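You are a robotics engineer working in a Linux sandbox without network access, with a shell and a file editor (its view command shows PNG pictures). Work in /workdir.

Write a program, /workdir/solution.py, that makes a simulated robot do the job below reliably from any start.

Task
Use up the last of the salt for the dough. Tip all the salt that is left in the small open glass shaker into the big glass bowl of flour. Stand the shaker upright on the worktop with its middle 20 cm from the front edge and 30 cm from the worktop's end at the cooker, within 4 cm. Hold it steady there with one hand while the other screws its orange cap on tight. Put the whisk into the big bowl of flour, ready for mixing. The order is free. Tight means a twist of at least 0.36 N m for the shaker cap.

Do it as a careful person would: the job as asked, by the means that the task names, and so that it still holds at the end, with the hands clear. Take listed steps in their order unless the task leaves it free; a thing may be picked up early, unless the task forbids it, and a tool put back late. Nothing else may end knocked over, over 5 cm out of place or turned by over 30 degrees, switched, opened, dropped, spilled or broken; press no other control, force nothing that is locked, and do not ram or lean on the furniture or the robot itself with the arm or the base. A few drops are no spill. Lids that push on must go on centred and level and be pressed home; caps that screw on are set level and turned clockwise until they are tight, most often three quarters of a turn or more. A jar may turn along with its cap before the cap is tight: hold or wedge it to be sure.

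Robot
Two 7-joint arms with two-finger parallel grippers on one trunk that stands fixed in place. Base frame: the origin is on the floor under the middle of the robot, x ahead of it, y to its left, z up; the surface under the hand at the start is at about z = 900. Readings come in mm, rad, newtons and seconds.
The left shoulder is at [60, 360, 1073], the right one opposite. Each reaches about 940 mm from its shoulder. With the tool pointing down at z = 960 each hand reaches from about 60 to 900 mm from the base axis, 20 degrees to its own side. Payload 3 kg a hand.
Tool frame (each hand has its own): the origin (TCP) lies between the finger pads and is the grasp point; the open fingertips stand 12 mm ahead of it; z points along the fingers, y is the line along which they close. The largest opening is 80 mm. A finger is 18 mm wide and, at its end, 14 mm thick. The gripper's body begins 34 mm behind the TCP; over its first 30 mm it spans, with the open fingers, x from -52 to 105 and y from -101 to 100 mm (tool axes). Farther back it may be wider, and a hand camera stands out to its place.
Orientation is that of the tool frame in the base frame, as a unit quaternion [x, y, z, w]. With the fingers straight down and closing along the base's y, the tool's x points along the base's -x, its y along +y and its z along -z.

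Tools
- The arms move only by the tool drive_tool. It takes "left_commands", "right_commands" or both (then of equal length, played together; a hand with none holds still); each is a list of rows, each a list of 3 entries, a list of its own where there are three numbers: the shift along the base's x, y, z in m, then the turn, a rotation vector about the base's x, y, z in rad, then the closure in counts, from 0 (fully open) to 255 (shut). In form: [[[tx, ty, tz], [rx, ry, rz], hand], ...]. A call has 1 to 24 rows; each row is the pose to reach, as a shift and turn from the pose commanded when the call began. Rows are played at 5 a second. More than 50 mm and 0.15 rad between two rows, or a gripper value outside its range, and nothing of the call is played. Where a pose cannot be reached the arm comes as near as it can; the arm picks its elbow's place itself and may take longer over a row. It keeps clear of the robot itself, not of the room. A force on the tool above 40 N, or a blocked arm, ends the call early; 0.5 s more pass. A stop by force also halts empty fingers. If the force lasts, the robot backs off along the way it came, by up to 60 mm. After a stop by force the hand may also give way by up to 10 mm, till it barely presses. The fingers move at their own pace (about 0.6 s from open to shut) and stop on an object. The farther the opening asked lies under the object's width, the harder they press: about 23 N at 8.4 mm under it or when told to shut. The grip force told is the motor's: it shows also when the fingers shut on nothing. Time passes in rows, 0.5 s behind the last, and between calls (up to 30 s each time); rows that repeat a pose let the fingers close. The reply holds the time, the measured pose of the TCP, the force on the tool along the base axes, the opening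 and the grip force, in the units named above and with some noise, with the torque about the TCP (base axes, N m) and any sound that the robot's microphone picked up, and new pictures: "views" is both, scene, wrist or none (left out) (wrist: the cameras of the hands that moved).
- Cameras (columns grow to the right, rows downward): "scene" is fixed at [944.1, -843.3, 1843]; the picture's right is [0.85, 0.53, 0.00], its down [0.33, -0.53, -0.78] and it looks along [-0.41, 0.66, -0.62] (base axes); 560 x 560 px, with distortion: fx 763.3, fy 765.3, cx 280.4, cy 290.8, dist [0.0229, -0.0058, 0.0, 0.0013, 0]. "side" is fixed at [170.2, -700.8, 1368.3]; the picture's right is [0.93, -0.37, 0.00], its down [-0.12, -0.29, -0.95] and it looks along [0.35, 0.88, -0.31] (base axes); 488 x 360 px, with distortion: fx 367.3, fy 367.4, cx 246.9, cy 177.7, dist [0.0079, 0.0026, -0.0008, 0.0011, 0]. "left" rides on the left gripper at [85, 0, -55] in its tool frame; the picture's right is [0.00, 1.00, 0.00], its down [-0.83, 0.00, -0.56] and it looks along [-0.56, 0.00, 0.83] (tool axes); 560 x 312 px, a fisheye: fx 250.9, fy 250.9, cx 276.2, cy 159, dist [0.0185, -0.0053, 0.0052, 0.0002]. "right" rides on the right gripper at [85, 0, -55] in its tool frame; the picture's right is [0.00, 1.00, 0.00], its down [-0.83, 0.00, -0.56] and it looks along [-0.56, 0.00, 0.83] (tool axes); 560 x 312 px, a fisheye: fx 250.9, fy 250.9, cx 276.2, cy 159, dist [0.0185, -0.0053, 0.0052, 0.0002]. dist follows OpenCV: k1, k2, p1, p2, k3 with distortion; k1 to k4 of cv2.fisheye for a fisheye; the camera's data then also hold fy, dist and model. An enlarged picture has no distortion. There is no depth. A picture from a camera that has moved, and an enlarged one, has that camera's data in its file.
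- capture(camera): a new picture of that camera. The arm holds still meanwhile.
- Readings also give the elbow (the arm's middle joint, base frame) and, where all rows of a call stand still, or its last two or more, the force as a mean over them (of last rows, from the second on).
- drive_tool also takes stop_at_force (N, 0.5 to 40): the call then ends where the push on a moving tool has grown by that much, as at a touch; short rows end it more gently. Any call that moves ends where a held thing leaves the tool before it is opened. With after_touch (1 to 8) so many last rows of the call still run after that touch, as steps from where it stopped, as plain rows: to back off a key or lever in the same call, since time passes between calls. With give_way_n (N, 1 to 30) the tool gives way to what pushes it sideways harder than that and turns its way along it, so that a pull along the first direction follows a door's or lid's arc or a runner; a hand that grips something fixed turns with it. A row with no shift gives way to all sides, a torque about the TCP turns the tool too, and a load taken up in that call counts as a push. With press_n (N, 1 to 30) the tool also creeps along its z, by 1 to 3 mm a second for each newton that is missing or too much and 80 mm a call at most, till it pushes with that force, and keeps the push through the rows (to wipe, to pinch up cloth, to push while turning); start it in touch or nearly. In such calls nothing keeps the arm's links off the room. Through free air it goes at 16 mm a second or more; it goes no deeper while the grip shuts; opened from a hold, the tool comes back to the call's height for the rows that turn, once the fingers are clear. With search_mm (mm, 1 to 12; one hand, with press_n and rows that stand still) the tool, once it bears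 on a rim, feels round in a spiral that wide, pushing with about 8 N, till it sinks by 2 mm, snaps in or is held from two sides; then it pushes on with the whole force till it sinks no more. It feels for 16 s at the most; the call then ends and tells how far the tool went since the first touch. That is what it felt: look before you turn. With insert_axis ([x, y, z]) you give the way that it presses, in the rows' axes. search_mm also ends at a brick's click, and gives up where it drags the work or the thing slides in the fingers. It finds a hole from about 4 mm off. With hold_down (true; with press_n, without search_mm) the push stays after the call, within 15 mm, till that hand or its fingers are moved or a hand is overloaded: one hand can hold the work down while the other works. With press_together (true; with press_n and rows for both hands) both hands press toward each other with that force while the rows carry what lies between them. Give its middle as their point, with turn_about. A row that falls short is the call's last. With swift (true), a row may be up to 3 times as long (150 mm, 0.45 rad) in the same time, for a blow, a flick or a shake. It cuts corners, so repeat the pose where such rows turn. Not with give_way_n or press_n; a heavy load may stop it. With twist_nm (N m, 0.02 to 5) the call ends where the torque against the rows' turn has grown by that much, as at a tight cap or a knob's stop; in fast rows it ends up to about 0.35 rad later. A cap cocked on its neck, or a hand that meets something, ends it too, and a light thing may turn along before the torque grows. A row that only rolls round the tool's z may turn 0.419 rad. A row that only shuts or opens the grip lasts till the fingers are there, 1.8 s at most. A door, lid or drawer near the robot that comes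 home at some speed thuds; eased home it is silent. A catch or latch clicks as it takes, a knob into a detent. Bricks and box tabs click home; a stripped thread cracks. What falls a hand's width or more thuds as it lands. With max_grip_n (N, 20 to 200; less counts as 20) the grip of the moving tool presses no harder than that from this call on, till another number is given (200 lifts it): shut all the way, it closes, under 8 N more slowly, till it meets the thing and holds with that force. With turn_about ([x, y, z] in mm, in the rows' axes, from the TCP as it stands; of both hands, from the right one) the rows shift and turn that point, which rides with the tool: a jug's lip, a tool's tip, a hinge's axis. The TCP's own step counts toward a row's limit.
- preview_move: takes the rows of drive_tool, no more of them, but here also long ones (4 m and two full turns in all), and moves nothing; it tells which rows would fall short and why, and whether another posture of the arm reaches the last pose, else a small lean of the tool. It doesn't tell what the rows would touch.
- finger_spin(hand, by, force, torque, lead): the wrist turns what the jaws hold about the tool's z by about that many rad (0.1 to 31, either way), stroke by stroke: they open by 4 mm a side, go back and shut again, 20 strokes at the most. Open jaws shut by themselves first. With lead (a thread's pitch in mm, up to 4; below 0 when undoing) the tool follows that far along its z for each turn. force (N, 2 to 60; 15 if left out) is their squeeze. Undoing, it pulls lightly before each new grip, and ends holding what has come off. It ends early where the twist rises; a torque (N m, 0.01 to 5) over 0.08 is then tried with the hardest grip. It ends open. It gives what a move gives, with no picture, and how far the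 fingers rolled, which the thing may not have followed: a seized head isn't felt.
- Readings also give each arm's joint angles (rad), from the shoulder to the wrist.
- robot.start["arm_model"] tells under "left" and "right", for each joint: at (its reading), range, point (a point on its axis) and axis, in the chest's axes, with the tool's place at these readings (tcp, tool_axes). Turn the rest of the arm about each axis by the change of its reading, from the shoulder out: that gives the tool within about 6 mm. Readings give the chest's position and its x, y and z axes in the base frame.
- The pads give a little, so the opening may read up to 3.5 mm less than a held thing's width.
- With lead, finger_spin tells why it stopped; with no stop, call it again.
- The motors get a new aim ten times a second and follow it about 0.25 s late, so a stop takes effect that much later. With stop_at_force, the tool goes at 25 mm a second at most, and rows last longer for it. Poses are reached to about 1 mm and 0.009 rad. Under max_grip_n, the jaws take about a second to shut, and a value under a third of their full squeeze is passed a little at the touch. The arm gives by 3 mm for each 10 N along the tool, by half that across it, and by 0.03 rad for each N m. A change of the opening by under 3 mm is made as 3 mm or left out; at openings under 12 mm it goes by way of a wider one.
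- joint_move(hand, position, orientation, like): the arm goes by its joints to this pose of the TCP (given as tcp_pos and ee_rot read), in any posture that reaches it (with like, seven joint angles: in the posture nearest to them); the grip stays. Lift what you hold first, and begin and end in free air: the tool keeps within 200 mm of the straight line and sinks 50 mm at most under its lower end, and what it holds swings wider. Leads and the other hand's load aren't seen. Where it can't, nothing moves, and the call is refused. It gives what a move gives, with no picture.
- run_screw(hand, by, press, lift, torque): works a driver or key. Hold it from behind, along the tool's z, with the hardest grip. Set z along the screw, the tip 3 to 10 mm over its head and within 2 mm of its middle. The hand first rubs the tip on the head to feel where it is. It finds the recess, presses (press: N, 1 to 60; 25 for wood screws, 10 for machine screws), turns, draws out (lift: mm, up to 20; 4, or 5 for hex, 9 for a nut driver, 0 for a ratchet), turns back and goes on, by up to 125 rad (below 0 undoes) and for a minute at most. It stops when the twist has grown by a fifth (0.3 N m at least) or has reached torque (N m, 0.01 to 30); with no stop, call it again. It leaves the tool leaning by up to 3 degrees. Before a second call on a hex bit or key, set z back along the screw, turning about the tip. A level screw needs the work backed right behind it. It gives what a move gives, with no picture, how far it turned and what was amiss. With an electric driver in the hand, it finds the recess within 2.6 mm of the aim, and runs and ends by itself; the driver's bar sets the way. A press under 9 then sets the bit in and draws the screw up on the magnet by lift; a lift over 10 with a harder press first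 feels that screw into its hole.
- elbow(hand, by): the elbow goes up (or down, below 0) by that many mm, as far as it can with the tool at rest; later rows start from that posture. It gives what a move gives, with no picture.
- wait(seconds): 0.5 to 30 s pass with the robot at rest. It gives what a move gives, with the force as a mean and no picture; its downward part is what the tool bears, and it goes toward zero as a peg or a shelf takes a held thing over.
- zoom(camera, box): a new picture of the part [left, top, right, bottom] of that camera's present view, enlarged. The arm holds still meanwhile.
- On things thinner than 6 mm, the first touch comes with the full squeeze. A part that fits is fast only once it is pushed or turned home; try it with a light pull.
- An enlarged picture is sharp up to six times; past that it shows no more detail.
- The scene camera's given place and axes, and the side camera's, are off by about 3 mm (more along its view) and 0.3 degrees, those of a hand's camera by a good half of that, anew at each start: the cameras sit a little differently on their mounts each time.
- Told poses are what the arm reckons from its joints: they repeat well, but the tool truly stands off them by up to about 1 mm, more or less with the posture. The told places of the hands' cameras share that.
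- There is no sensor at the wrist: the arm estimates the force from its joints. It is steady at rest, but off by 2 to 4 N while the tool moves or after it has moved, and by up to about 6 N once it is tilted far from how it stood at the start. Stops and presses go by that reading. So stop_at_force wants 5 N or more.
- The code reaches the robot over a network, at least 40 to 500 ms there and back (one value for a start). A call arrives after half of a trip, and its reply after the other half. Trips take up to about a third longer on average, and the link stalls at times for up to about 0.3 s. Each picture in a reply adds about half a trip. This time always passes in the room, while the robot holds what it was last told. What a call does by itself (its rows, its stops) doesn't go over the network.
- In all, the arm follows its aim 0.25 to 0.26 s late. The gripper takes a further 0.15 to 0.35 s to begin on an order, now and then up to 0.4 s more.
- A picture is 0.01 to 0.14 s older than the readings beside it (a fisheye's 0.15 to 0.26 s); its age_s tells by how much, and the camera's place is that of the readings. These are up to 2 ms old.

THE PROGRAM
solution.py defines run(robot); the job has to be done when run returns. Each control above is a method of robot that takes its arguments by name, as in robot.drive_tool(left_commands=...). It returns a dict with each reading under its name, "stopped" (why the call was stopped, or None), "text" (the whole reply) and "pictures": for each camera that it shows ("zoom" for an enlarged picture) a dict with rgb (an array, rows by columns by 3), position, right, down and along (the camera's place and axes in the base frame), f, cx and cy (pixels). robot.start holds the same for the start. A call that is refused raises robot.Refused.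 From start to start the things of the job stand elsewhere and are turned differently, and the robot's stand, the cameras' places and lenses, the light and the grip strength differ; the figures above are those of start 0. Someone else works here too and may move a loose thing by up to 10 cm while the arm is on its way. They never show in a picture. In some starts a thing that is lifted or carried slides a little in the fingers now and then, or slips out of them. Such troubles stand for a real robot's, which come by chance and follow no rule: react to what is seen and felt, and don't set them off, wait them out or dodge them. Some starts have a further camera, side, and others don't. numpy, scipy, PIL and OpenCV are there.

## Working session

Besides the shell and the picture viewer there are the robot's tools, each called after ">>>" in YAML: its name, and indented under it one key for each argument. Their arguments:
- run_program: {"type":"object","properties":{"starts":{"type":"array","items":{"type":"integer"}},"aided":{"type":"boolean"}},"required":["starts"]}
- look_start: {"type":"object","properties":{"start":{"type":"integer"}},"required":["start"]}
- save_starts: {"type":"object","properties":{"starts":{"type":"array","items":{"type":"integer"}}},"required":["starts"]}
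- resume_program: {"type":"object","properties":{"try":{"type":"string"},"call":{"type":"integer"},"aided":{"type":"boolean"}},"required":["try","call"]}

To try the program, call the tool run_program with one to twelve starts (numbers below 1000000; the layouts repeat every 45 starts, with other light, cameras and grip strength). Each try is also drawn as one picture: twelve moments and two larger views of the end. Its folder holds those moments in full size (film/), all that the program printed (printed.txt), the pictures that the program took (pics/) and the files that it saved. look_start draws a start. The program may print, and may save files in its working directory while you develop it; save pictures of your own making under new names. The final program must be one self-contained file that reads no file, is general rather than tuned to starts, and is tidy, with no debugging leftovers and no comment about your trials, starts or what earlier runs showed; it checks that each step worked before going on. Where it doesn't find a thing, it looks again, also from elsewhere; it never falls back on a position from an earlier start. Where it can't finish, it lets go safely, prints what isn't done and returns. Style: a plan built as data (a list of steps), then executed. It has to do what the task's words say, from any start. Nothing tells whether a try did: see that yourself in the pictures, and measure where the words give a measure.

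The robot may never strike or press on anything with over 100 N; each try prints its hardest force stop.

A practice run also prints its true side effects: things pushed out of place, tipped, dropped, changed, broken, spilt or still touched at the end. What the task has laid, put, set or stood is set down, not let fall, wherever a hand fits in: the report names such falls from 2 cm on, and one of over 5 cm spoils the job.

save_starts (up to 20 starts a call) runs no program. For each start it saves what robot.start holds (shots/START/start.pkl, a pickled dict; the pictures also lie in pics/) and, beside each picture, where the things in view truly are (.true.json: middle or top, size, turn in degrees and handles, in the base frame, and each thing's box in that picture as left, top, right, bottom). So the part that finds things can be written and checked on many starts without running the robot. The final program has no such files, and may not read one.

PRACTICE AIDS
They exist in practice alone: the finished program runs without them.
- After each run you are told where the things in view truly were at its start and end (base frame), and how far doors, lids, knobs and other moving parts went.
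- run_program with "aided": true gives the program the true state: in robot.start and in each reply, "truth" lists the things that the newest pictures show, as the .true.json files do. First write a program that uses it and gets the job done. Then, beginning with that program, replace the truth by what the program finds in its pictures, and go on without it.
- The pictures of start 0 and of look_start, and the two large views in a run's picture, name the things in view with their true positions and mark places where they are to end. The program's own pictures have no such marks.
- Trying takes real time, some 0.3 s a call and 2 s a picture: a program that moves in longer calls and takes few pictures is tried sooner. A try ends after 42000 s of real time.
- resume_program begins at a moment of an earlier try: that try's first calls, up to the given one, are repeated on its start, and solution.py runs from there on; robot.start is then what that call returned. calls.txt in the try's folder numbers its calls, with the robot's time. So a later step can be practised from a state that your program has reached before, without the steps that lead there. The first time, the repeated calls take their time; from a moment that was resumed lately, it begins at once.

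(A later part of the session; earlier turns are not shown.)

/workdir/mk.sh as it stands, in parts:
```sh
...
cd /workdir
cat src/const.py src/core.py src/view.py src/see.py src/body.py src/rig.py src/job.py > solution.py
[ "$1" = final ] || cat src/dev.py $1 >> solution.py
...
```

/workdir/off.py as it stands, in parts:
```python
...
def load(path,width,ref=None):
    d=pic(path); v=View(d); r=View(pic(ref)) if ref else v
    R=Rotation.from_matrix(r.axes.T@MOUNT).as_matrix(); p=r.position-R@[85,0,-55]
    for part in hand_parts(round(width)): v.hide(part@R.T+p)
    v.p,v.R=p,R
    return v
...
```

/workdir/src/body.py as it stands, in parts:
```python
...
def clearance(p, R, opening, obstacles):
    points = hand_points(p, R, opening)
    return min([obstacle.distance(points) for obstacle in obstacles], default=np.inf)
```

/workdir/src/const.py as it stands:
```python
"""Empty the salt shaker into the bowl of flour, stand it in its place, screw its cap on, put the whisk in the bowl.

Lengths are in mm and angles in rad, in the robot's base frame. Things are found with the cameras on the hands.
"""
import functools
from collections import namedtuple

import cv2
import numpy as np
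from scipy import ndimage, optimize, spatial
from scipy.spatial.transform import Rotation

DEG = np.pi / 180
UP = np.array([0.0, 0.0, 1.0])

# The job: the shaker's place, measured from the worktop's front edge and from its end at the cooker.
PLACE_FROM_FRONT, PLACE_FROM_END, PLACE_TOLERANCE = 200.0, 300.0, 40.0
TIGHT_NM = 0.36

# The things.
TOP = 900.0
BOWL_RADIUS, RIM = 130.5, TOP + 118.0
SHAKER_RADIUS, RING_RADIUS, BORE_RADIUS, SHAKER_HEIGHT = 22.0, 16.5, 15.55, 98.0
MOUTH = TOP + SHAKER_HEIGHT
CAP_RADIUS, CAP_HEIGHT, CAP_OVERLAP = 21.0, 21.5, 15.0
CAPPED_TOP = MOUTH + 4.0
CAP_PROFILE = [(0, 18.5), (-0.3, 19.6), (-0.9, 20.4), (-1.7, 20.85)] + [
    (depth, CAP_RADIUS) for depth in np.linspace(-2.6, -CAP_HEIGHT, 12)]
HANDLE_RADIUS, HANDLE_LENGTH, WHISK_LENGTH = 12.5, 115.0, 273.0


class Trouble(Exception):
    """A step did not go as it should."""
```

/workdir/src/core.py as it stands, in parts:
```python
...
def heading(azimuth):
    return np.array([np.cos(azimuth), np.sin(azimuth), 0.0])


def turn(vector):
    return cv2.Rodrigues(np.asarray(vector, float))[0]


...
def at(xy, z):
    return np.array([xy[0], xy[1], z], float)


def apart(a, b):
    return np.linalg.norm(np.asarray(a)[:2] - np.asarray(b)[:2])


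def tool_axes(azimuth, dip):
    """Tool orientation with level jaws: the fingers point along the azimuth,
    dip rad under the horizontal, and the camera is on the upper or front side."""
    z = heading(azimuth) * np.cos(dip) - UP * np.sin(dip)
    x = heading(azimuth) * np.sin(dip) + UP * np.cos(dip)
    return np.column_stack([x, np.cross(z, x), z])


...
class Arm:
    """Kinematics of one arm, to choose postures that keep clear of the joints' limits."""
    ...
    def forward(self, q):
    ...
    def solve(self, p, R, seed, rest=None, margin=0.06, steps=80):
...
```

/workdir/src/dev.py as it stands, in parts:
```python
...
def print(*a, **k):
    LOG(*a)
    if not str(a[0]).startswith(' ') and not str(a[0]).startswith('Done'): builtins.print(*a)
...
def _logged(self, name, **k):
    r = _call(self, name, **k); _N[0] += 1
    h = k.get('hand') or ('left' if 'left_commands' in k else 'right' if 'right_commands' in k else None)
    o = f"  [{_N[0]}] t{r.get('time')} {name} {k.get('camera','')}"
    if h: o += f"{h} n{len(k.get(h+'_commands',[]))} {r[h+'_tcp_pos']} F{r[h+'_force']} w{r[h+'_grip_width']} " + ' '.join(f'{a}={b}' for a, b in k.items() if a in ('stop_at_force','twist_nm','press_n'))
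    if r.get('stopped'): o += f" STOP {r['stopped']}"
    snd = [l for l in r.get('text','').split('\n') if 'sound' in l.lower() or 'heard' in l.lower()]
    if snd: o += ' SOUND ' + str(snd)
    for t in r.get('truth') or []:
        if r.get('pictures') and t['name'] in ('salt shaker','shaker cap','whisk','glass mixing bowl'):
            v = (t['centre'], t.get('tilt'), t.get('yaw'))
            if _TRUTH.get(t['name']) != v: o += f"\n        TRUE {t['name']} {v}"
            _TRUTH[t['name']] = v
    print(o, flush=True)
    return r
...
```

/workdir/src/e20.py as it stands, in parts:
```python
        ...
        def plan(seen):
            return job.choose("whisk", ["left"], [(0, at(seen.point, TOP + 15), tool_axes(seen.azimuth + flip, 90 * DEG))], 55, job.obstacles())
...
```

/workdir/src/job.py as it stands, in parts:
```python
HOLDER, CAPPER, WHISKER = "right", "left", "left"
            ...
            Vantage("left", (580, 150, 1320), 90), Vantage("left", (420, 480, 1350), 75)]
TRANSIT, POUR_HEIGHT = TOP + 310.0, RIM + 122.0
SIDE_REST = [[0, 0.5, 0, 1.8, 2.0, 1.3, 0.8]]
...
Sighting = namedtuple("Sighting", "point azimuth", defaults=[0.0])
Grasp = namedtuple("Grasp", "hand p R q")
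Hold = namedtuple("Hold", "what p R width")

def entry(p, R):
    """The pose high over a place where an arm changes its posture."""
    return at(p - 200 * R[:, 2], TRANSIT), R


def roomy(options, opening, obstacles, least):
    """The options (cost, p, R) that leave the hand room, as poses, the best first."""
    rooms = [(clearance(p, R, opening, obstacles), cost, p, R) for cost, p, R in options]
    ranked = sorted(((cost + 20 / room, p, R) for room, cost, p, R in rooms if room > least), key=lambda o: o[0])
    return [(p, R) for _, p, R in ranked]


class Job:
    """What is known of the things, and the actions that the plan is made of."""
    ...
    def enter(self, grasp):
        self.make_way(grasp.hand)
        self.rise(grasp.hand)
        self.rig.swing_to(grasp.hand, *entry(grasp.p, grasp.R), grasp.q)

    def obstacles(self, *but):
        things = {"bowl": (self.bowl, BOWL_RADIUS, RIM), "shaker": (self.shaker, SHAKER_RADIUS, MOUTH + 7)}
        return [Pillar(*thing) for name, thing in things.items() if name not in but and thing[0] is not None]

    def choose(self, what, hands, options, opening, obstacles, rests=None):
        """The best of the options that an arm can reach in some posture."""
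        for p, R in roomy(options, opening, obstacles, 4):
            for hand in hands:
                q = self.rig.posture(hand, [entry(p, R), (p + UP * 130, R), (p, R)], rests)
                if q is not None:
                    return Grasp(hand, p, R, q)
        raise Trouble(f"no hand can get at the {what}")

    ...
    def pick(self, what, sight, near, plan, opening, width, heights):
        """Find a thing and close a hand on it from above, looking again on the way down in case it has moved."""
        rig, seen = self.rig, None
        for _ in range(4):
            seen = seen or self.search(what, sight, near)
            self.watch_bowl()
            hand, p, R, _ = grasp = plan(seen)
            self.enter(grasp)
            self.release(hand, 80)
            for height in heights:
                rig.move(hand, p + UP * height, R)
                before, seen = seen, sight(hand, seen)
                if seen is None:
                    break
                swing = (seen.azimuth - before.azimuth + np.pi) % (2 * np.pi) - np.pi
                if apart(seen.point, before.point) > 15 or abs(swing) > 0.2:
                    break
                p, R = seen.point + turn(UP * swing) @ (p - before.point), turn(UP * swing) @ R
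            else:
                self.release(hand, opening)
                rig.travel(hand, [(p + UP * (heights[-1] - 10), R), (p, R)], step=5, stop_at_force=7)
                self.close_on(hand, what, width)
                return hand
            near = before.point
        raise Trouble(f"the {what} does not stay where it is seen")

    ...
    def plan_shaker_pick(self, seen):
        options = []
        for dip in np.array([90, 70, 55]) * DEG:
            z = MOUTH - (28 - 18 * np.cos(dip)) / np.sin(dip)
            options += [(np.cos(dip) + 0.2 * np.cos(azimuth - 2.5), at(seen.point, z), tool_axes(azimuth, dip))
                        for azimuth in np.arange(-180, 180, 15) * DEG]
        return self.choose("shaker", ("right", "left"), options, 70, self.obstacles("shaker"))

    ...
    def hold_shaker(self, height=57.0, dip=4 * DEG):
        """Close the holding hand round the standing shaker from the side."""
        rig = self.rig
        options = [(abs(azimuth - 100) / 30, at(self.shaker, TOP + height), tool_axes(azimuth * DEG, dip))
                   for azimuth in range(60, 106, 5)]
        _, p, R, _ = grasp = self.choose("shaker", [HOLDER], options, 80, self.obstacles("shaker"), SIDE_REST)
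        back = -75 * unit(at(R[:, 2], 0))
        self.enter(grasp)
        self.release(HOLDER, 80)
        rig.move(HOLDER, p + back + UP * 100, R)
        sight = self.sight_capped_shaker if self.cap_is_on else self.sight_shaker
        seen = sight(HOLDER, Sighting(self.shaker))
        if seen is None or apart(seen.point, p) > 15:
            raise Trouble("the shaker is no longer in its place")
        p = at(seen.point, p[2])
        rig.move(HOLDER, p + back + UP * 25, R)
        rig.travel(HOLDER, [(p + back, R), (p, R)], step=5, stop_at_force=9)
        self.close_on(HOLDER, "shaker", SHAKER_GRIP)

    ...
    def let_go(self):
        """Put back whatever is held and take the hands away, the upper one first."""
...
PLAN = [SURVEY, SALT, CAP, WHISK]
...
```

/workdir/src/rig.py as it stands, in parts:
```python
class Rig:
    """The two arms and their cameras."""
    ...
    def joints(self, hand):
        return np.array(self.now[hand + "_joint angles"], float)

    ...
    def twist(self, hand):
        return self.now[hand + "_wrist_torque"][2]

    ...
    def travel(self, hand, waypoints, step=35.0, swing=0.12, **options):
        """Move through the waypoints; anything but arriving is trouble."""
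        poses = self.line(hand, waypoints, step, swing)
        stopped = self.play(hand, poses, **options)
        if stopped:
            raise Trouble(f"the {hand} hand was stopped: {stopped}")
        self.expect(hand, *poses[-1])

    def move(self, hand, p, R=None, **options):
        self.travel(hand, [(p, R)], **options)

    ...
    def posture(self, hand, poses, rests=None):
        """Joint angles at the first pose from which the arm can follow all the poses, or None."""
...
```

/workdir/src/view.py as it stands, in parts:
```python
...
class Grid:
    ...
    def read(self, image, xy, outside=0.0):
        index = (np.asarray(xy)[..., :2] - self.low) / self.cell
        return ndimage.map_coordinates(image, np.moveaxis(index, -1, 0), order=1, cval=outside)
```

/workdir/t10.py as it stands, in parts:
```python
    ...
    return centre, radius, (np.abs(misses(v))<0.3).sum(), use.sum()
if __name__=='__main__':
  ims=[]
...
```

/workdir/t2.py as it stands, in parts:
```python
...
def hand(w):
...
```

```bash
cd /workdir && cat > t_plan2.py <<'E'
exec(open('off.py').read())
exec(open('src/job.py').read())
st=pickle.load(open('shots/27/start.pkl','rb'))
for h in ('left','right'):
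    print(h,np.array(st['arm_model'][h]['range']).T, st['arm_model'][h]['at'])
for s in range(30):
    T={}
    for f in glob.glob(f'shots/{s}/pics/*.true.json')+glob.glob(f'shots/{s}/*.true.json'):
        d=json.load(open(f))
        for t in (d if isinstance(d,list) else d.get('things',d.get('truth',[]))): T[t['name']]=t
    g=lambda n:(np.round(T[n].get('middle',T[n].get('top'))[:2]).astype(int).tolist() if n in T else None)
    print(s,g('salt shaker'),g('glass mixing bowl'),g('shaker cap'),g('whisk'),g('worktop front'))
E
python3 t_plan2.py
```

```text
left [[-2.86 -1.73 -2.86  0.1  -2.86 -0.58 -3.65]
 [ 2.86  1.73  2.86  3.04  2.86  3.12  2.08]] [0.13299, -0.44803, 0.09111, 1.68372, 0.04189, 1.90346, 0.22951]
right [[-2.86 -1.73 -2.86  0.1  -2.86 -0.58 -3.65]
 [ 2.86  1.73  2.86  3.04  2.86  3.12  2.08]] [0.23614, -0.22916, 0.17488, 1.49697, 0.04136, 1.8696, 0.41888]
  File "/workdir/t_plan2.py", line 12, in <module>
    print(s,g('salt shaker'),g('glass mixing bowl'),g('shaker cap'),g('whisk'),g('worktop front'))
            ~^^^^^^^^^^^^^^^
  File "/workdir/t_plan2.py", line 11, in <lambda>
    g=lambda n:(np.round(T[n].get('middle',T[n].get('top'))[:2]).astype(int).tolist() if n in T else None)
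                         ~~~~~~~~~~~~~~~~~~~~~~~~~~~~~~~~~~^^^^
TypeError: 'NoneType' object is not subscriptable
```

```bash
cd /workdir && ls shots/27 shots/27/pics; head -c 900 $(ls shots/27/pics/*scene.true.json shots/27/*scene.true.json 2>/dev/null | head -1)
```

```text
shots/27:
pics
start.pkl

shots/27/pics:
000_left.json
000_left.png
000_left.true.json
000_right.json
000_right.png
000_right.true.json
000_scene.json
000_scene.png
000_scene.true.json
000_side.json
000_side.png
000_side.true.json
{"time_s": 0.0, "things": [{"name": "salt shaker", "centre": [770.0, -19.0, 949.0], "size": [44.0, 44.0, 98.0], "yaw": 15.0, "tilt": 0, "foot_top_z": [900.0, 998.0], "box": [124, 250, 145, 289]}, {"name": "glass mixing bowl", "centre": [590.0, 70.0, 959.0], "size": [261.0, 261.0, 118.0], "yaw": -90.0, "tilt": 0, "foot_top_z": [900.0, 1018.0], "box": [157, 221, 263, 306]}, {"name": "worktop front", "top": [525.0, 300.0, 900.0], "size": [1100.0, 230.0], "yaw": -90.0}, {"name": "whisk", "centre": [511.0, 498.0, 922.0], "size": [273.0, 65.0, 61.0], "yaw": -132.0, "tilt": 5, "foot_top_z": [881.0, 963.0], "box": [289, 338, 339, 440]}]}
```

```bash
cd /workdir && sed -i "s/T\[n\].get('middle',T\[n\].get('top'))/T[n].get('centre',T[n].get('top'))/" t_plan2.py && python3 t_plan2.py | tail -30; nproc
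```

```text
0 [738, -44] [454, 34] None [445, 413] [475, 300]
1 [727, -159] [590, 70] None [559, 451] [525, 300]
2 [703, 35] [494, 160] [480, -100] [491, 435] [525, 350]
3 [751, -160] [448, 70] [430, -150] [400, 420] [475, 300]
4 [835, -86] [525, 53] None [507, 314] [525, 300]
5 [684, -260] [590, 20] [480, -200] [500, 396] [525, 250]
6 [784, -104] [573, 80] [530, -150] [589, 426] [575, 300]
7 [819, 6] [540, 70] [430, -150] [442, 463] [475, 300]
8 [745, -157] [540, 70] None [568, 471] [475, 300]
9 [725, -208] [496, 32] [480, -200] [577, 391] [525, 250]
10 [746, -226] [590, 20] [480, -200] [575, 321] [525, 250]
11 [711, -17] [540, 70] [430, -150] [490, 485] [475, 300]
12 [714, -162] [590, 20] None [511, 339] [525, 250]
13 [642, -210] [448, 50] [430, -150] [550, 509] [475, 300]
14 [805, 96] [549, 102] [530, -100] [595, 503] [575, 350]
15 [869, -104] [590, 70] [480, -150] [520, 361] [525, 300]
16 [851, -74] [505, 98] [480, -150] [544, 439] [525, 300]
17 [762, 42] [540, 120] None [490, 404] [475, 350]
18 [826, -29] [590, 70] [480, -150] [515, 459] [525, 300]
19 [790, -110] [495, 100] [480, -100] [535, 530] [525, 350]
20 [829, 43] [590, 120] None [501, 462] [525, 350]
21 [787, -93] [507, 47] None [482, 403] [525, 300]
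22 [707, -73] [590, 120] [480, -100] [537, 425] [525, 350]
23 [617, -65] [455, 120] None [463, 400] [475, 300]
24 [655, -150] [540, 70] None [486, 290] [475, 300]
25 [783, -120] [542, 183] None [528, 544] [575, 350]
26 [656, -116] [540, 70] None [530, 492] [475, 300]
27 [770, -19] [590, 70] None [511, 498] [525, 300]
28 [808, 58] [515, 101] [480, -100] [509, 520] [525, 350]
29 [841, -53] [590, 70] None [615, 415] [525, 300]
2
```

```bash
cd /workdir && cat > t_cover.py <<'E'
exec(open('off.py').read())
exec(open('src/job.py').read())
st=pickle.load(open('shots/27/start.pkl','rb'))
rig=Rig.__new__(Rig); rig.now=dict(st); rig.arms={h:Arm(st['arm_model'][h],st['chest position'],st['chest axes']) for h in('left','right')}
job=Job.__new__(Job); job.rig=rig; job.bowl=np.array([float(sys.argv[1]),float(sys.argv[2]),900]); job.shaker=None
ys=np.arange(-260,161,60)
print('    ',''.join(f'{y:>11}' for y in ys))
for x in np.arange(690,960,30):
    row=''
    for y in ys:
        if apart((x,y),job.bowl)<160: row+=f'{"bowl":>11}'; continue
        t=time.time()
        try:
            g=job.plan_shaker_pick(Sighting(np.array([x,y,998.])))
            R=g.R; az=np.degrees(np.arctan2(-R[0,1],R[1,1])); dip=np.degrees(np.arctan2(-R[2,2],R[2,0]))
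            row+=f'{g.hand[0]}{az:.0f}/{dip:.0f}'.rjust(11)
        except Trouble: row+=f'{"--":>11}'
    print(x,row,flush=True)
E
time python3 t_cover.py 590 70
```

```text
            -260       -200       -140        -80        -20         40        100        160
690     r135/90    r135/90    r135/90    r-60/70       bowl       bowl       bowl       bowl
720     r135/90    r135/90    r150/90    r-75/70       bowl       bowl       bowl       bowl
750     r135/90    r135/90    r150/70    r165/70         --         --         --         --
780     r135/70    r135/70    r135/70    r165/70   r-180/70         --         --   l-180/70
810     r135/70    r135/70    r135/70    r150/70    l135/70    l150/70    l165/70   l-180/70
840     r135/70    r150/70    r150/70    r165/70    l150/55    l150/70    l165/70   l-180/70
870     r150/70    r150/70   r-180/70    r165/55    l150/55    l165/55    l165/55   l-180/70
900    r-180/70    r150/55    r165/55   r-180/55         --         --    l165/55   l-180/55
930     r165/55   r-180/55         --         --         --         --         --    l165/55
real	2m27.778s
user	2m26.831s
sys	0m0.042s
```

```bash
cd /workdir && cat > t_plan3.py <<'E'
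exec(open('off.py').read())
exec(open('src/job.py').read())
st=pickle.load(open('shots/27/start.pkl','rb'))
rig=Rig.__new__(Rig); rig.now=dict(st); rig.arms={h:Arm(st['arm_model'][h],st['chest position'],st['chest axes']) for h in('left','right')}
job=Job.__new__(Job); job.rig=rig; job.bowl=np.array([590,70,900.]); job.shaker=None
for pt in ([760,-19,998],[778,40,998],[780,100,998]):
    pt=np.array(pt,float); print(pt,apart(pt,job.bowl))
    for dip in (90,85,80,75,70):
        d=dip*DEG; z=MOUTH-(28-18*np.cos(d))/np.sin(d)
        for az in range(-90,91,15):
            p,R=at(pt,z),tool_axes(az*DEG,d)
            c=clearance(p,R,70,job.obstacles('shaker'))
            if c<2: continue
            res=[[rig.posture(h,ps) is not None for ps in ([entry(p,R)],[(p+UP*130,R)],[(p,R)])] for h in('right','left')]
            print('  ',dip,az,round(c,1),np.int8(res).tolist())
E
time python3 t_plan3.py
```

```text
[760. -19. 998.] 191.8879881597595
   90 -60 9.2 [[0, 0, 1], [0, 0, 1]]
   90 -45 7.3 [[0, 0, 1], [0, 0, 1]]
   90 -30 9.2 [[0, 0, 1], [0, 0, 1]]
   90 -15 7.4 [[0, 0, 1], [0, 0, 1]]
   90 0 8.8 [[0, 0, 1], [0, 0, 1]]
   85 -60 5.0 [[0, 0, 1], [0, 0, 1]]
   85 -45 3.4 [[0, 0, 1], [0, 0, 1]]
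   85 -30 5.0 [[0, 1, 1], [0, 0, 1]]
   85 -15 3.4 [[0, 1, 1], [0, 0, 1]]
   85 0 5.3 [[0, 1, 1], [0, 0, 1]]
[778.  40. 998.] 190.3785702225962
   90 -30 6.0 [[0, 0, 0], [0, 0, 1]]
   90 -15 6.9 [[0, 0, 0], [0, 0, 1]]
   90 0 6.3 [[0, 0, 0], [0, 0, 1]]
   90 15 6.5 [[0, 0, 0], [0, 0, 1]]
   85 -30 2.4 [[0, 0, 0], [0, 1, 1]]
   85 -15 2.9 [[0, 0, 0], [0, 1, 1]]
   85 0 2.4 [[0, 0, 0], [0, 1, 1]]
   85 15 3.0 [[0, 0, 0], [0, 0, 1]]
[780. 100. 998.] 192.35384061671346
   90 -15 8.4 [[0, 0, 0], [0, 1, 1]]
   90 0 8.3 [[0, 0, 0], [0, 1, 1]]
   90 15 8.9 [[0, 0, 0], [0, 1, 1]]
   90 30 8.0 [[0, 0, 0], [0, 1, 1]]
   90 45 3.2 [[0, 0, 0], [0, 1, 1]]
   85 -15 4.8 [[0, 0, 0], [0, 1, 1]]
   85 0 4.2 [[0, 0, 0], [0, 1, 1]]
   85 15 4.7 [[0, 0, 0], [0, 1, 1]]
   85 30 4.2 [[0, 0, 0], [0, 1, 1]]
real	0m6.154s
user	0m6.184s
sys	0m0.087s
```

```bash
cd /workdir && cp -r src src_bak_030 && python3 - <<'E'
p='src/job.py'; s=open(p).read()
def rep(a,b):
    global s
    assert s.count(a)==1,(a,s.count(a))
    s=s.replace(a,b)
rep('''Grasp = namedtuple("Grasp", "hand p R q")''','''Grasp = namedtuple("Grasp", "hand p R q slant")''')
rep('''def entry(p, R):
    """The pose high over a place where an arm changes its posture."""
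    return at(p - 200 * R[:, 2], TRANSIT), R
''','''def above(p, height, slant):
    """A point on the way down to p. The way may slant in from the robot's side, but its last part is plumb."""
    return p + [-slant * max(height - PLUMB, 0), 0, height]


def entry(p, R, slant=0.0):
    """The pose high over a place where an arm changes its posture."""
    return at(above(p, 240, slant) - 200 * R[:, 2], TRANSIT), R
''')
rep('''TRANSIT, POUR_HEIGHT = TOP + 310.0, RIM + 122.0''','''TRANSIT, POUR_HEIGHT, PLUMB = TOP + 310.0, RIM + 122.0, 25.0''')
rep('''*entry(grasp.p, grasp.R), grasp.q)''','''*entry(grasp.p, grasp.R, grasp.slant), grasp.q)''')
rep('''        """The best of the options that an arm can reach in some posture."""
        for p, R in roomy(options, opening, obstacles, 4):
            for hand in hands:
                q = self.rig.posture(hand, [entry(p, R), (p + UP * 130, R), (p, R)], rests)
                if q is not None:
                    return Grasp(hand, p, R, q)
''','''        """The best of the options that an arm can reach in some posture; at the end of its reach, on a slant."""
        for slant, (p, R), hand in itertools.product((0.0, 0.5), roomy(options, opening, obstacles, 4), hands):
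            way = [(above(p, height, slant), R) for height in (130, 55, PLUMB, 0)]
            q = self.rig.posture(hand, [entry(p, R, slant)] + way, rests)
            if q is not None and clearance(*way[1], 80, obstacles) > 4:
                return Grasp(hand, p, R, q, slant)
''')
rep('''            hand, p, R, _ = grasp = plan(seen)''','''            hand, p, R, _, slant = grasp = plan(seen)''')
rep('''                rig.move(hand, p + UP * height, R)
                before''','''                rig.move(hand, above(p, height, slant), R)
                before''')
rep('''                rig.travel(hand, [(p + UP * (heights[-1] - 10), R), (p, R)], step=5, stop_at_force=7)
''','''                way = [(above(p, height, slant), R) for height in (heights[-1] - 10, PLUMB, 0)]
                rig.travel(hand, way, step=5, stop_at_force=7)
''')
rep('''        for dip in np.array([90, 70, 55]) * DEG:
            z = MOUTH - (28 - 18 * np.cos(dip)) / np.sin(dip)
            options += [(np.cos(dip) + 0.2 * np.cos(azimuth - 2.5), at(seen.point, z), tool_axes(azimuth, dip))
''','''        for cost, dip in zip((0, 0.35, 0.55, 1, 1, 1), np.array([90, 70, 55, 85, 80, 45]) * DEG):
            z = MOUTH - (28 - 18 * np.cos(dip)) / np.sin(dip)
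            options += [(cost + 0.2 * np.cos(azimuth - 2.5), at(seen.point, z), tool_axes(azimuth, dip))
''')
rep('''        _, p, R, _ = grasp = self.choose("shaker", [HOLDER], options, 80, self.obstacles("shaker"), SIDE_REST)
        back''','''        grasp = self.choose("shaker", [HOLDER], options, 80, self.obstacles("shaker"), SIDE_REST)
        p, R = grasp.p, grasp.R
        back''')
open(p,'w').write(s)
p='src/const.py'; s=open(p).read()
rep("import functools\n","import functools\nimport itertools\n")
rep("HANDLE_RADIUS, HANDLE_LENGTH, WHISK_LENGTH = 12.5, 115.0, 273.0","HANDLE_RADIUS, HANDLE_LENGTH = 12.5, 115.0")
open(p,'w').write(s)
E
grep -n "WHISK_LENGTH\|Grasp\|grasp" src/dev.py src/e2[12].py | head
cat > dry.py <<'E'
"""Kinematics-only dry run of the whole job over random layouts."""
import sys,os
os.environ['OMP_NUM_THREADS']='1'; os.environ['OPENBLAS_NUM_THREADS']='1'
exec(open('off.py').read())
exec(open('src/job.py').read())
cv2.setNumThreads(1)
st=pickle.load(open('shots/27/start.pkl','rb'))
def best(arm,p,R,q):
    r=arm.solve(p,R,q)
    if r is not None: return r
    keep=[]; f=arm.forward
    arm.forward=lambda q:(keep.append(np.array(q)),f(q))[1]
    arm.solve(p,R,q,margin=0.02); del arm.forward
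    return keep[-1]
class Fake:
    class Refused(Exception): pass
    def __init__(s):
        s.start=dict(st); s.arms={h:Arm(st['arm_model'][h],st['chest position'],st['chest axes']) for h in('left','right')}
        s.q={h:np.array(st[h+'_joint angles']) for h in s.arms}; s.w={h:80. for h in s.arms}; s.want=None; s.short=0
    def reply(s):
        d={'stopped':None}
        for h in s.arms:
            p,R=s.arms[h].forward(s.q[h])[:2]
            d.update({h+'_tcp_pos':p,h+'_ee_rot':Rotation.from_matrix(R).as_quat(),h+'_joint angles':s.q[h],h+'_grip_width':s.w[h],h+'_wrist_torque':[0,0,0]})
        return d
    def capture(s,camera): return dict(s.reply(),pictures=st['pictures'])
    def wait(s,**k): return s.reply()
    def joint_move(s,hand,position,orientation,like):
        s.q[hand]=np.array(like); return s.reply()
    def drive_tool(s,left_commands=None,right_commands=None,**k):
        h='left' if left_commands else 'right'; rows=left_commands or right_commands
        arm=s.arms[h]; p0,R0=arm.forward(s.q[h])[:2]
        for t,w,c in rows:
            p,R=p0+np.array(t)*1000,turn(w)@R0
            s.q[h]=best(arm,p,R,s.q[h])
            e=np.linalg.norm(arm.forward(s.q[h])[0]-p)
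            if p[2]<1200 and e>s.short: s.short=e; s.where=(h,np.round(p),s.action)
        s.w[h]=80*(1-c/255) if c<255 else (s.want or s.w[h])
        s.want=None
        return s.reply()
class Dry(Job):
    def sight_corner(s,h,_): return s.L['corner'],0.
    def sight_bowl(s,h,_=None): s.bowl=s.L['bowl']+np.r_[s.rng.normal(0,1.5,2),0]; return s.bowl
    def sight_shaker(s,h,e):
        s.shaker=s.L['shaker'] if e is None else e.point; return Sighting(s.shaker)
    def sight_cap(s,h,e,top=0): return Sighting(s.L['cap']) if e is None else e
    def sight_whisk(s,h,e): s.whisk=s.L['whisk']; return s.whisk
    def close_on(s,h,what,width,force=200): s.rig.robot.want=width; Job.close_on(s,h,what,width,force)
    def ring_in_hand(s,m,a): return m,a
    def cap_in_hand(s,t,a,m): return t,a
    def check_empty(s): pass
    def check_whisk(s): pass
    def stroke(s,*a,**k): Job.stroke(s,*a,**k); return False,0.6
    def choose(s,what,*a):
        g=Job.choose(s,what,*a)
        if g.slant: s.notes.append(f'slant {what}')
        return g
Rig.zoom=lambda *a:None; Rig.look=lambda *a:None
fit_mouth=lambda v,c:c; kept_outline=lambda a,b:1
def seg(p,a,b):
    t=np.clip((p-a)[:2]@(b-a)[:2]/((b-a)[:2]@(b-a)[:2]),0,1); return apart(p,a+t*(b-a))
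def layout(rng,wild):
    c=np.array([rng.choice([350,400,400,450]),rng.choice([-500,-450,-450,-400]),900.])
    while 1:
        b=c+([190,520,0] if rng.random()<.4 else [rng.uniform(90,190),rng.uniform(480,600),0])
        if b[0]<=(620 if wild else 591): break
    while 1:
        s=c+[rng.uniform(260,480),rng.uniform(230,540),98]
        if apart(s,b)>190 and s[0]<890: break
    cap=c+[80,300,21.5]
    while wild:
        cap=c+[80,300,21.5]+rng.uniform(0,100)*heading(rng.uniform(0,6.3))
        if cap[0]>c[0]+25 and apart(cap,b)>175 and apart(cap,s)>70: break
    while 1:
        m=c+[rng.uniform(40,230),rng.uniform(730,1000),14]; az=rng.uniform(-np.pi,np.pi)
        a,e=m-136*heading(az),m+110*heading(az)
        if seg(b,a,e)>165 and min(a[0],e[0])>c[0]-30: break
    return dict(corner=c,bowl=b,shaker=s,cap=cap,whisk=Sighting(m-69*heading(az),az))
def one(seed,wild,L=None):
    rng=np.random.default_rng(seed); L=L or layout(rng,wild); rb=Fake(); job=Dry(rb); job.L,job.rng,job.notes=L,rng,[]
    rb.action='';rb.where=None
    for step in PLAN:
        try:
            for a in step.actions: rb.action=a.__name__; getattr(job,a.__name__)()
        except Trouble as t:
            job.notes.append(f'FAIL {a.__name__}: {t}'); rb.action='let_go'; job.let_go()
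    if rb.short>4: job.notes.append(f'short {rb.short:.0f} {rb.where}')
    r=lambda v:np.round(v[:2]).astype(int).tolist()
    print(seed,job.notes or 'ok','| c',r(L['corner']),'b',r(L['bowl']),'s',r(L['shaker']),'cap',r(L['cap']),'w',r(L['whisk'].point),round(np.degrees(L['whisk'].azimuth)),flush=True)
if __name__=='__main__':
    for seed in range(int(sys.argv[1]),int(sys.argv[2])): one(seed,len(sys.argv)>3)
E
time python3 dry.py 0 4
```

```text
0 ok | c [450, -450] b [540, 133] s [717, 6] cap [530, -150] w [615, 406] -170
1 ok | c [400, -450] b [504, 144] s [729, -89] cap [480, -150] w [532, 369] 18
2 ok | c [450, -450] b [549, 102] s [870, -162] cap [530, -150] w [463, 297] 57
3 ok | c [450, -500] b [588, -1] s [872, -235] cap [530, -200] w [502, 399] -25
real	0m10.723s
user	0m10.363s
sys	0m0.141s
```

```bash
cd /workdir && (python3 dry.py 0 150 > /tmp/d1.txt 2>&1 &  python3 dry.py 1000 1130 wild > /tmp/d2.txt 2>&1; wait); wc -l /tmp/d1.txt /tmp/d2.txt; grep -v "^[0-9]* ok" /tmp/d1.txt | cut -c1-230; echo; grep -v "^[0-9]* ok" /tmp/d2.txt | cut -c1-230
```

```text
  150 /tmp/d1.txt
  130 /tmp/d2.txt
  280 total
21 ["short 20 ('left', array([ 576., -162., 1185.]), 'lift_shaker')"] | c [400, -400] b [561, 91] s [799, 134] cap [480, -100] w [587, 342] 165
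28 ["short 48 ('left', array([ 589., -168., 1185.]), 'lift_shaker')"] | c [400, -400] b [567, 84] s [853, 125] cap [480, -100] w [508, 603] -61
40 ["short 56 ('left', array([ 574., -212., 1185.]), 'lift_shaker')"] | c [400, -450] b [584, 37] s [812, 66] cap [480, -150] w [475, 330] 37
54 ['FAIL take_whisk: no hand can get at the whisk'] | c [400, -500] b [498, 49] s [679, -129] cap [480, -200] w [629, 234] 153
56 ["short 32 ('left', array([ 536., -230., 1185.]), 'lift_shaker')"] | c [400, -450] b [590, 70] s [876, 5] cap [480, -150] w [489, 301] 38
67 ['FAIL take_whisk: no hand can get at the whisk'] | c [450, -450] b [570, 102] s [805, -124] cap [530, -150] w [616, 268] 148
78 ['FAIL take_whisk: no hand can get at the whisk'] | c [400, -450] b [542, 130] s [742, -43] cap [480, -150] w [452, 334] 29
82 ['FAIL take_whisk: no hand can get at the whisk'] | c [400, -400] b [512, 198] s [750, 121] cap [480, -100] w [548, 392] 163
100 ['FAIL bring_shaker: the left hand did not reach its pose', "short 62 ('left', array([ 606., -188., 1185.]), 'let_go')"] | c [450, -400] b [569, 85] s [884, 112] cap [530, -100] w [689, 373] 173
119 ['FAIL take_whisk: no hand can get at the whisk'] | c [400, -400] b [572, 97] s [826, -163] cap [480, -100] w [483, 309] 22
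127 ["short 18 ('left', array([ 521., -261., 1185.]), 'lift_shaker')"] | c [400, -500] b [590, 20] s [871, -18] cap [480, -200] w [533, 280] 31
129 ["short 32 ('left', array([ 536., -230., 1185.]), 'lift_shaker')"] | c [400, -450] b [590, 70] s [858, 57] cap [480, -150] w [646, 457] 148
131 ["short 31 ('left', array([ 539., -229., 1185.]), 'lift_shaker')"] | c [400, -450] b [543, 48] s [856, -41] cap [480, -150] w [576, 451] 103
137 ['slant shaker'] | c [400, -400] b [590, 120] s [754, 24] cap [480, -100] w [466, 430] 25

1025 ['FAIL take_cap: no hand can get at the cap'] | c [400, -400] b [506, 111] s [719, 29] cap [545, -98] w [565, 635] -98
1027 ['FAIL bring_shaker: the left hand cannot bring its load to its place', 'FAIL bring_shaker: the left hand cannot bring its load to its place'] | c [400, -500] b [547, -19] s [859, 37] cap [482, -203] w [468, 405] 6
1030 ['FAIL take_whisk: no hand can get at the whisk'] | c [400, -500] b [590, 20] s [839, -92] cap [447, -294] w [565, 246] -176
1041 ['FAIL take_whisk: no hand can get at the whisk'] | c [450, -400] b [590, 184] s [865, 110] cap [526, -127] w [688, 346] 140
1051 ['FAIL take_whisk: no hand can get at the whisk'] | c [350, -400] b [540, 120] s [653, -111] cap [473, -141] w [492, 329] 24
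1069 ['FAIL take_cap: no hand can get at the cap'] | c [400, -400] b [506, 110] s [842, 12] cap [556, -99] w [461, 456] -49
1077 ['FAIL take_cap: no hand can get at the cap'] | c [400, -400] b [590, 120] s [874, 61] cap [558, -53] w [477, 409] 42
1090 ['FAIL take_cap: no hand can get at the cap'] | c [400, -450] b [590, 70] s [807, -62] cap [560, -150] w [520, 479] -76
1092 ['slant shaker'] | c [450, -500] b [594, -8] s [794, -17] cap [548, -195] w [468, 206] 63
1093 ['FAIL take_cap: no hand can get at the cap'] | c [450, -450] b [617, 102] s [817, -57] cap [617, -122] w [605, 344] 8
1109 ["short 32 ('left', array([ 536., -230., 1185.]), 'lift_shaker')"] | c [400, -450] b [590, 70] s [847, 22] cap [431, -213] w [437, 455] -35
1110 ["short 52 ('left', array([ 576., -211., 1185.]), 'lift_shaker')"] | c [400, -450] b [542, 31] s [826, 75] cap [475, -165] w [627, 509] -160
1118 ['slant cap'] | c [450, -450] b [541, 31] s [737, -35] cap [524, -147] w [541, 351] -51
1122 ["short 49 ('left', array([ 626., -162., 1185.]), 'lift_shaker')"] | c [450, -400] b [613, 90] s [874, 138] cap [515, -157] w [532, 611] -55
```

```bash
cd /workdir && cat > t_wh.py <<'E'
import dry
from dry import *
Ls={}
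for s in range(30):
    T={}
    for f in glob.glob(f'shots/{s}/pics/*.true.json'):
        for t in json.load(open(f))['things']: T[t['name']]=t
    b=at(T['glass mixing bowl']['centre'],900); w=at(T['whisk']['centre'],914); az=T['whisk']['yaw']*DEG
    c=at(np.array(T['worktop front']['top'][:2])-[125,750],900)
    L=dict(corner=c,bowl=b,shaker=at(T['salt shaker']['centre'],998),cap=c+[80,300,21.5],whisk=Sighting(w-69*heading(az),az))
    print(s,'seg',round(seg(b,w-136*heading(az),w+136*heading(az))),'handle',round(apart(L['whisk'].point,b)),'mid',round(apart(w,b)),end=' ')
    one(s,False,L)
E
python3 t_wh.py | cut -c1-150
```

```text
0 seg 339 handle 353 mid 379 0 ok | c [350, -450] b [454, 34] s [738, -44] cap [430, -150] w [507, 383] 154
1 seg 303 handle 434 mid 382 1 ok | c [400, -450] b [590, 70] s [727, -159] cap [480, -150] w [506, 495] -40
2 seg 228 handle 243 mid 275 2 ok | c [400, -400] b [494, 160] s [703, 35] cap [480, -100] w [434, 395] 35
3 seg 231 handle 418 mid 353 3 ok | c [350, -450] b [448, 70] s [751, -160] cap [430, -150] w [416, 487] -103
4 seg 262 handle 269 mid 262 4 ok | c [400, -450] b [525, 53] s [835, -86] cap [480, -150] w [438, 308] 5
5 seg 384 handle 400 mid 387 5 ok | c [400, -500] b [590, 20] s [684, -260] cap [480, -200] w [565, 420] -160
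6 seg 220 handle 413 mid 346 6 ok | c [450, -450] b [573, 80] s [784, -104] cap [530, -150] w [613, 491] -110
7 seg 350 handle 372 mid 405 7 ok | c [350, -450] b [540, 70] s [819, 6] cap [430, -150] w [395, 413] 47
8 seg 267 handle 333 mid 402 8 ok | c [350, -450] b [540, 70] s [745, -157] cap [430, -150] w [556, 403] 80
9 seg 233 handle 299 mid 368 9 ok | c [400, -500] b [496, 32] s [725, -208] cap [480, -200] w [556, 325] 72
10 seg 169 handle 234 mid 301 10 ok | c [400, -500] b [590, 20] s [746, -226] cap [480, -200] w [567, 253] 83
11 seg 416 handle 416 mid 418 11 ok | c [350, -450] b [540, 70] s [711, -17] cap [430, -150] w [423, 469] 13
12 seg 316 handle 317 mid 329 12 ok | c [400, -500] b [590, 20] s [714, -162] cap [480, -200] w [451, 304] 30
13 seg 339 handle 538 mid 470 13 ok | c [350, -450] b [448, 50] s [642, -210] cap [430, -150] w [549, 578] -89
14 seg 281 handle 469 mid 404 14 ok | c [450, -400] b [549, 102] s [805, 96] cap [530, -100] w [627, 564] -118
15 seg 169 handle 232 mid 299 15 ok | c [400, -450] b [590, 70] s [869, -104] cap [480, -150] w [521, 292] 91
16 seg 291 handle 310 mid 343 16 ok | c [400, -450] b [505, 98] s [851, -74] cap [480, -150] w [483, 408] 27
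17 seg 161 handle 355 mid 288 17 ok | c [350, -400] b [540, 120] s [762, 42] cap [430, -100] w [496, 473] -95
18 seg 363 handle 373 mid 396 18 ok | c [400, -450] b [590, 70] s [826, -29] cap [480, -150] w [458, 419] 35
19 seg 342 handle 383 mid 432 19 ok | c [400, -400] b [495, 100] s [790, -110] cap [480, -100] w [485, 483] 43
20 seg 327 handle 333 mid 353 20 ok | c [400, -400] b [590, 120] s [829, 43] cap [480, -100] w [446, 420] 37
21 seg 229 handle 291 mid 357 21 ok | c [400, -450] b [507, 47] s [787, -93] cap [480, -150] w [506, 338] 110
22 seg 283 handle 343 mid 310 22 ok | c [400, -400] b [590, 120] s [707, -73] cap [480, -100] w [470, 442] -14
23 seg 209 handle 237 mid 280 23 ok | c [350, -450] b [455, 120] s [617, -65] cap [430, -150] w [511, 350] 134
24 seg 220 handle 252 mid 227 24 ok | c [350, -450] b [540, 70] s [655, -150] cap [430, -150] w [417, 290] 0
25 seg 229 handle 429 mid 361 25 ok | c [450, -400] b [542, 183] s [783, -120] cap [530, -100] w [539, 612] -99
26 seg 306 handle 362 mid 422 26 ok | c [350, -450] b [540, 70] s [656, -116] cap [430, -150] w [501, 429] 65
27 seg 368 handle 480 mid 435 27 ok | c [400, -450] b [590, 70] s [770, -19] cap [480, -150] w [557, 549] -132
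28 seg 409 handle 409 mid 419 28 ok | c [400, -400] b [515, 101] s [808, 58] cap [480, -100] w [576, 506] 168
29 seg 211 handle 415 mid 346 29 ok | c [400, -450] b [590, 70] s [841, -53] cap [480, -150] w [614, 484] -89
```

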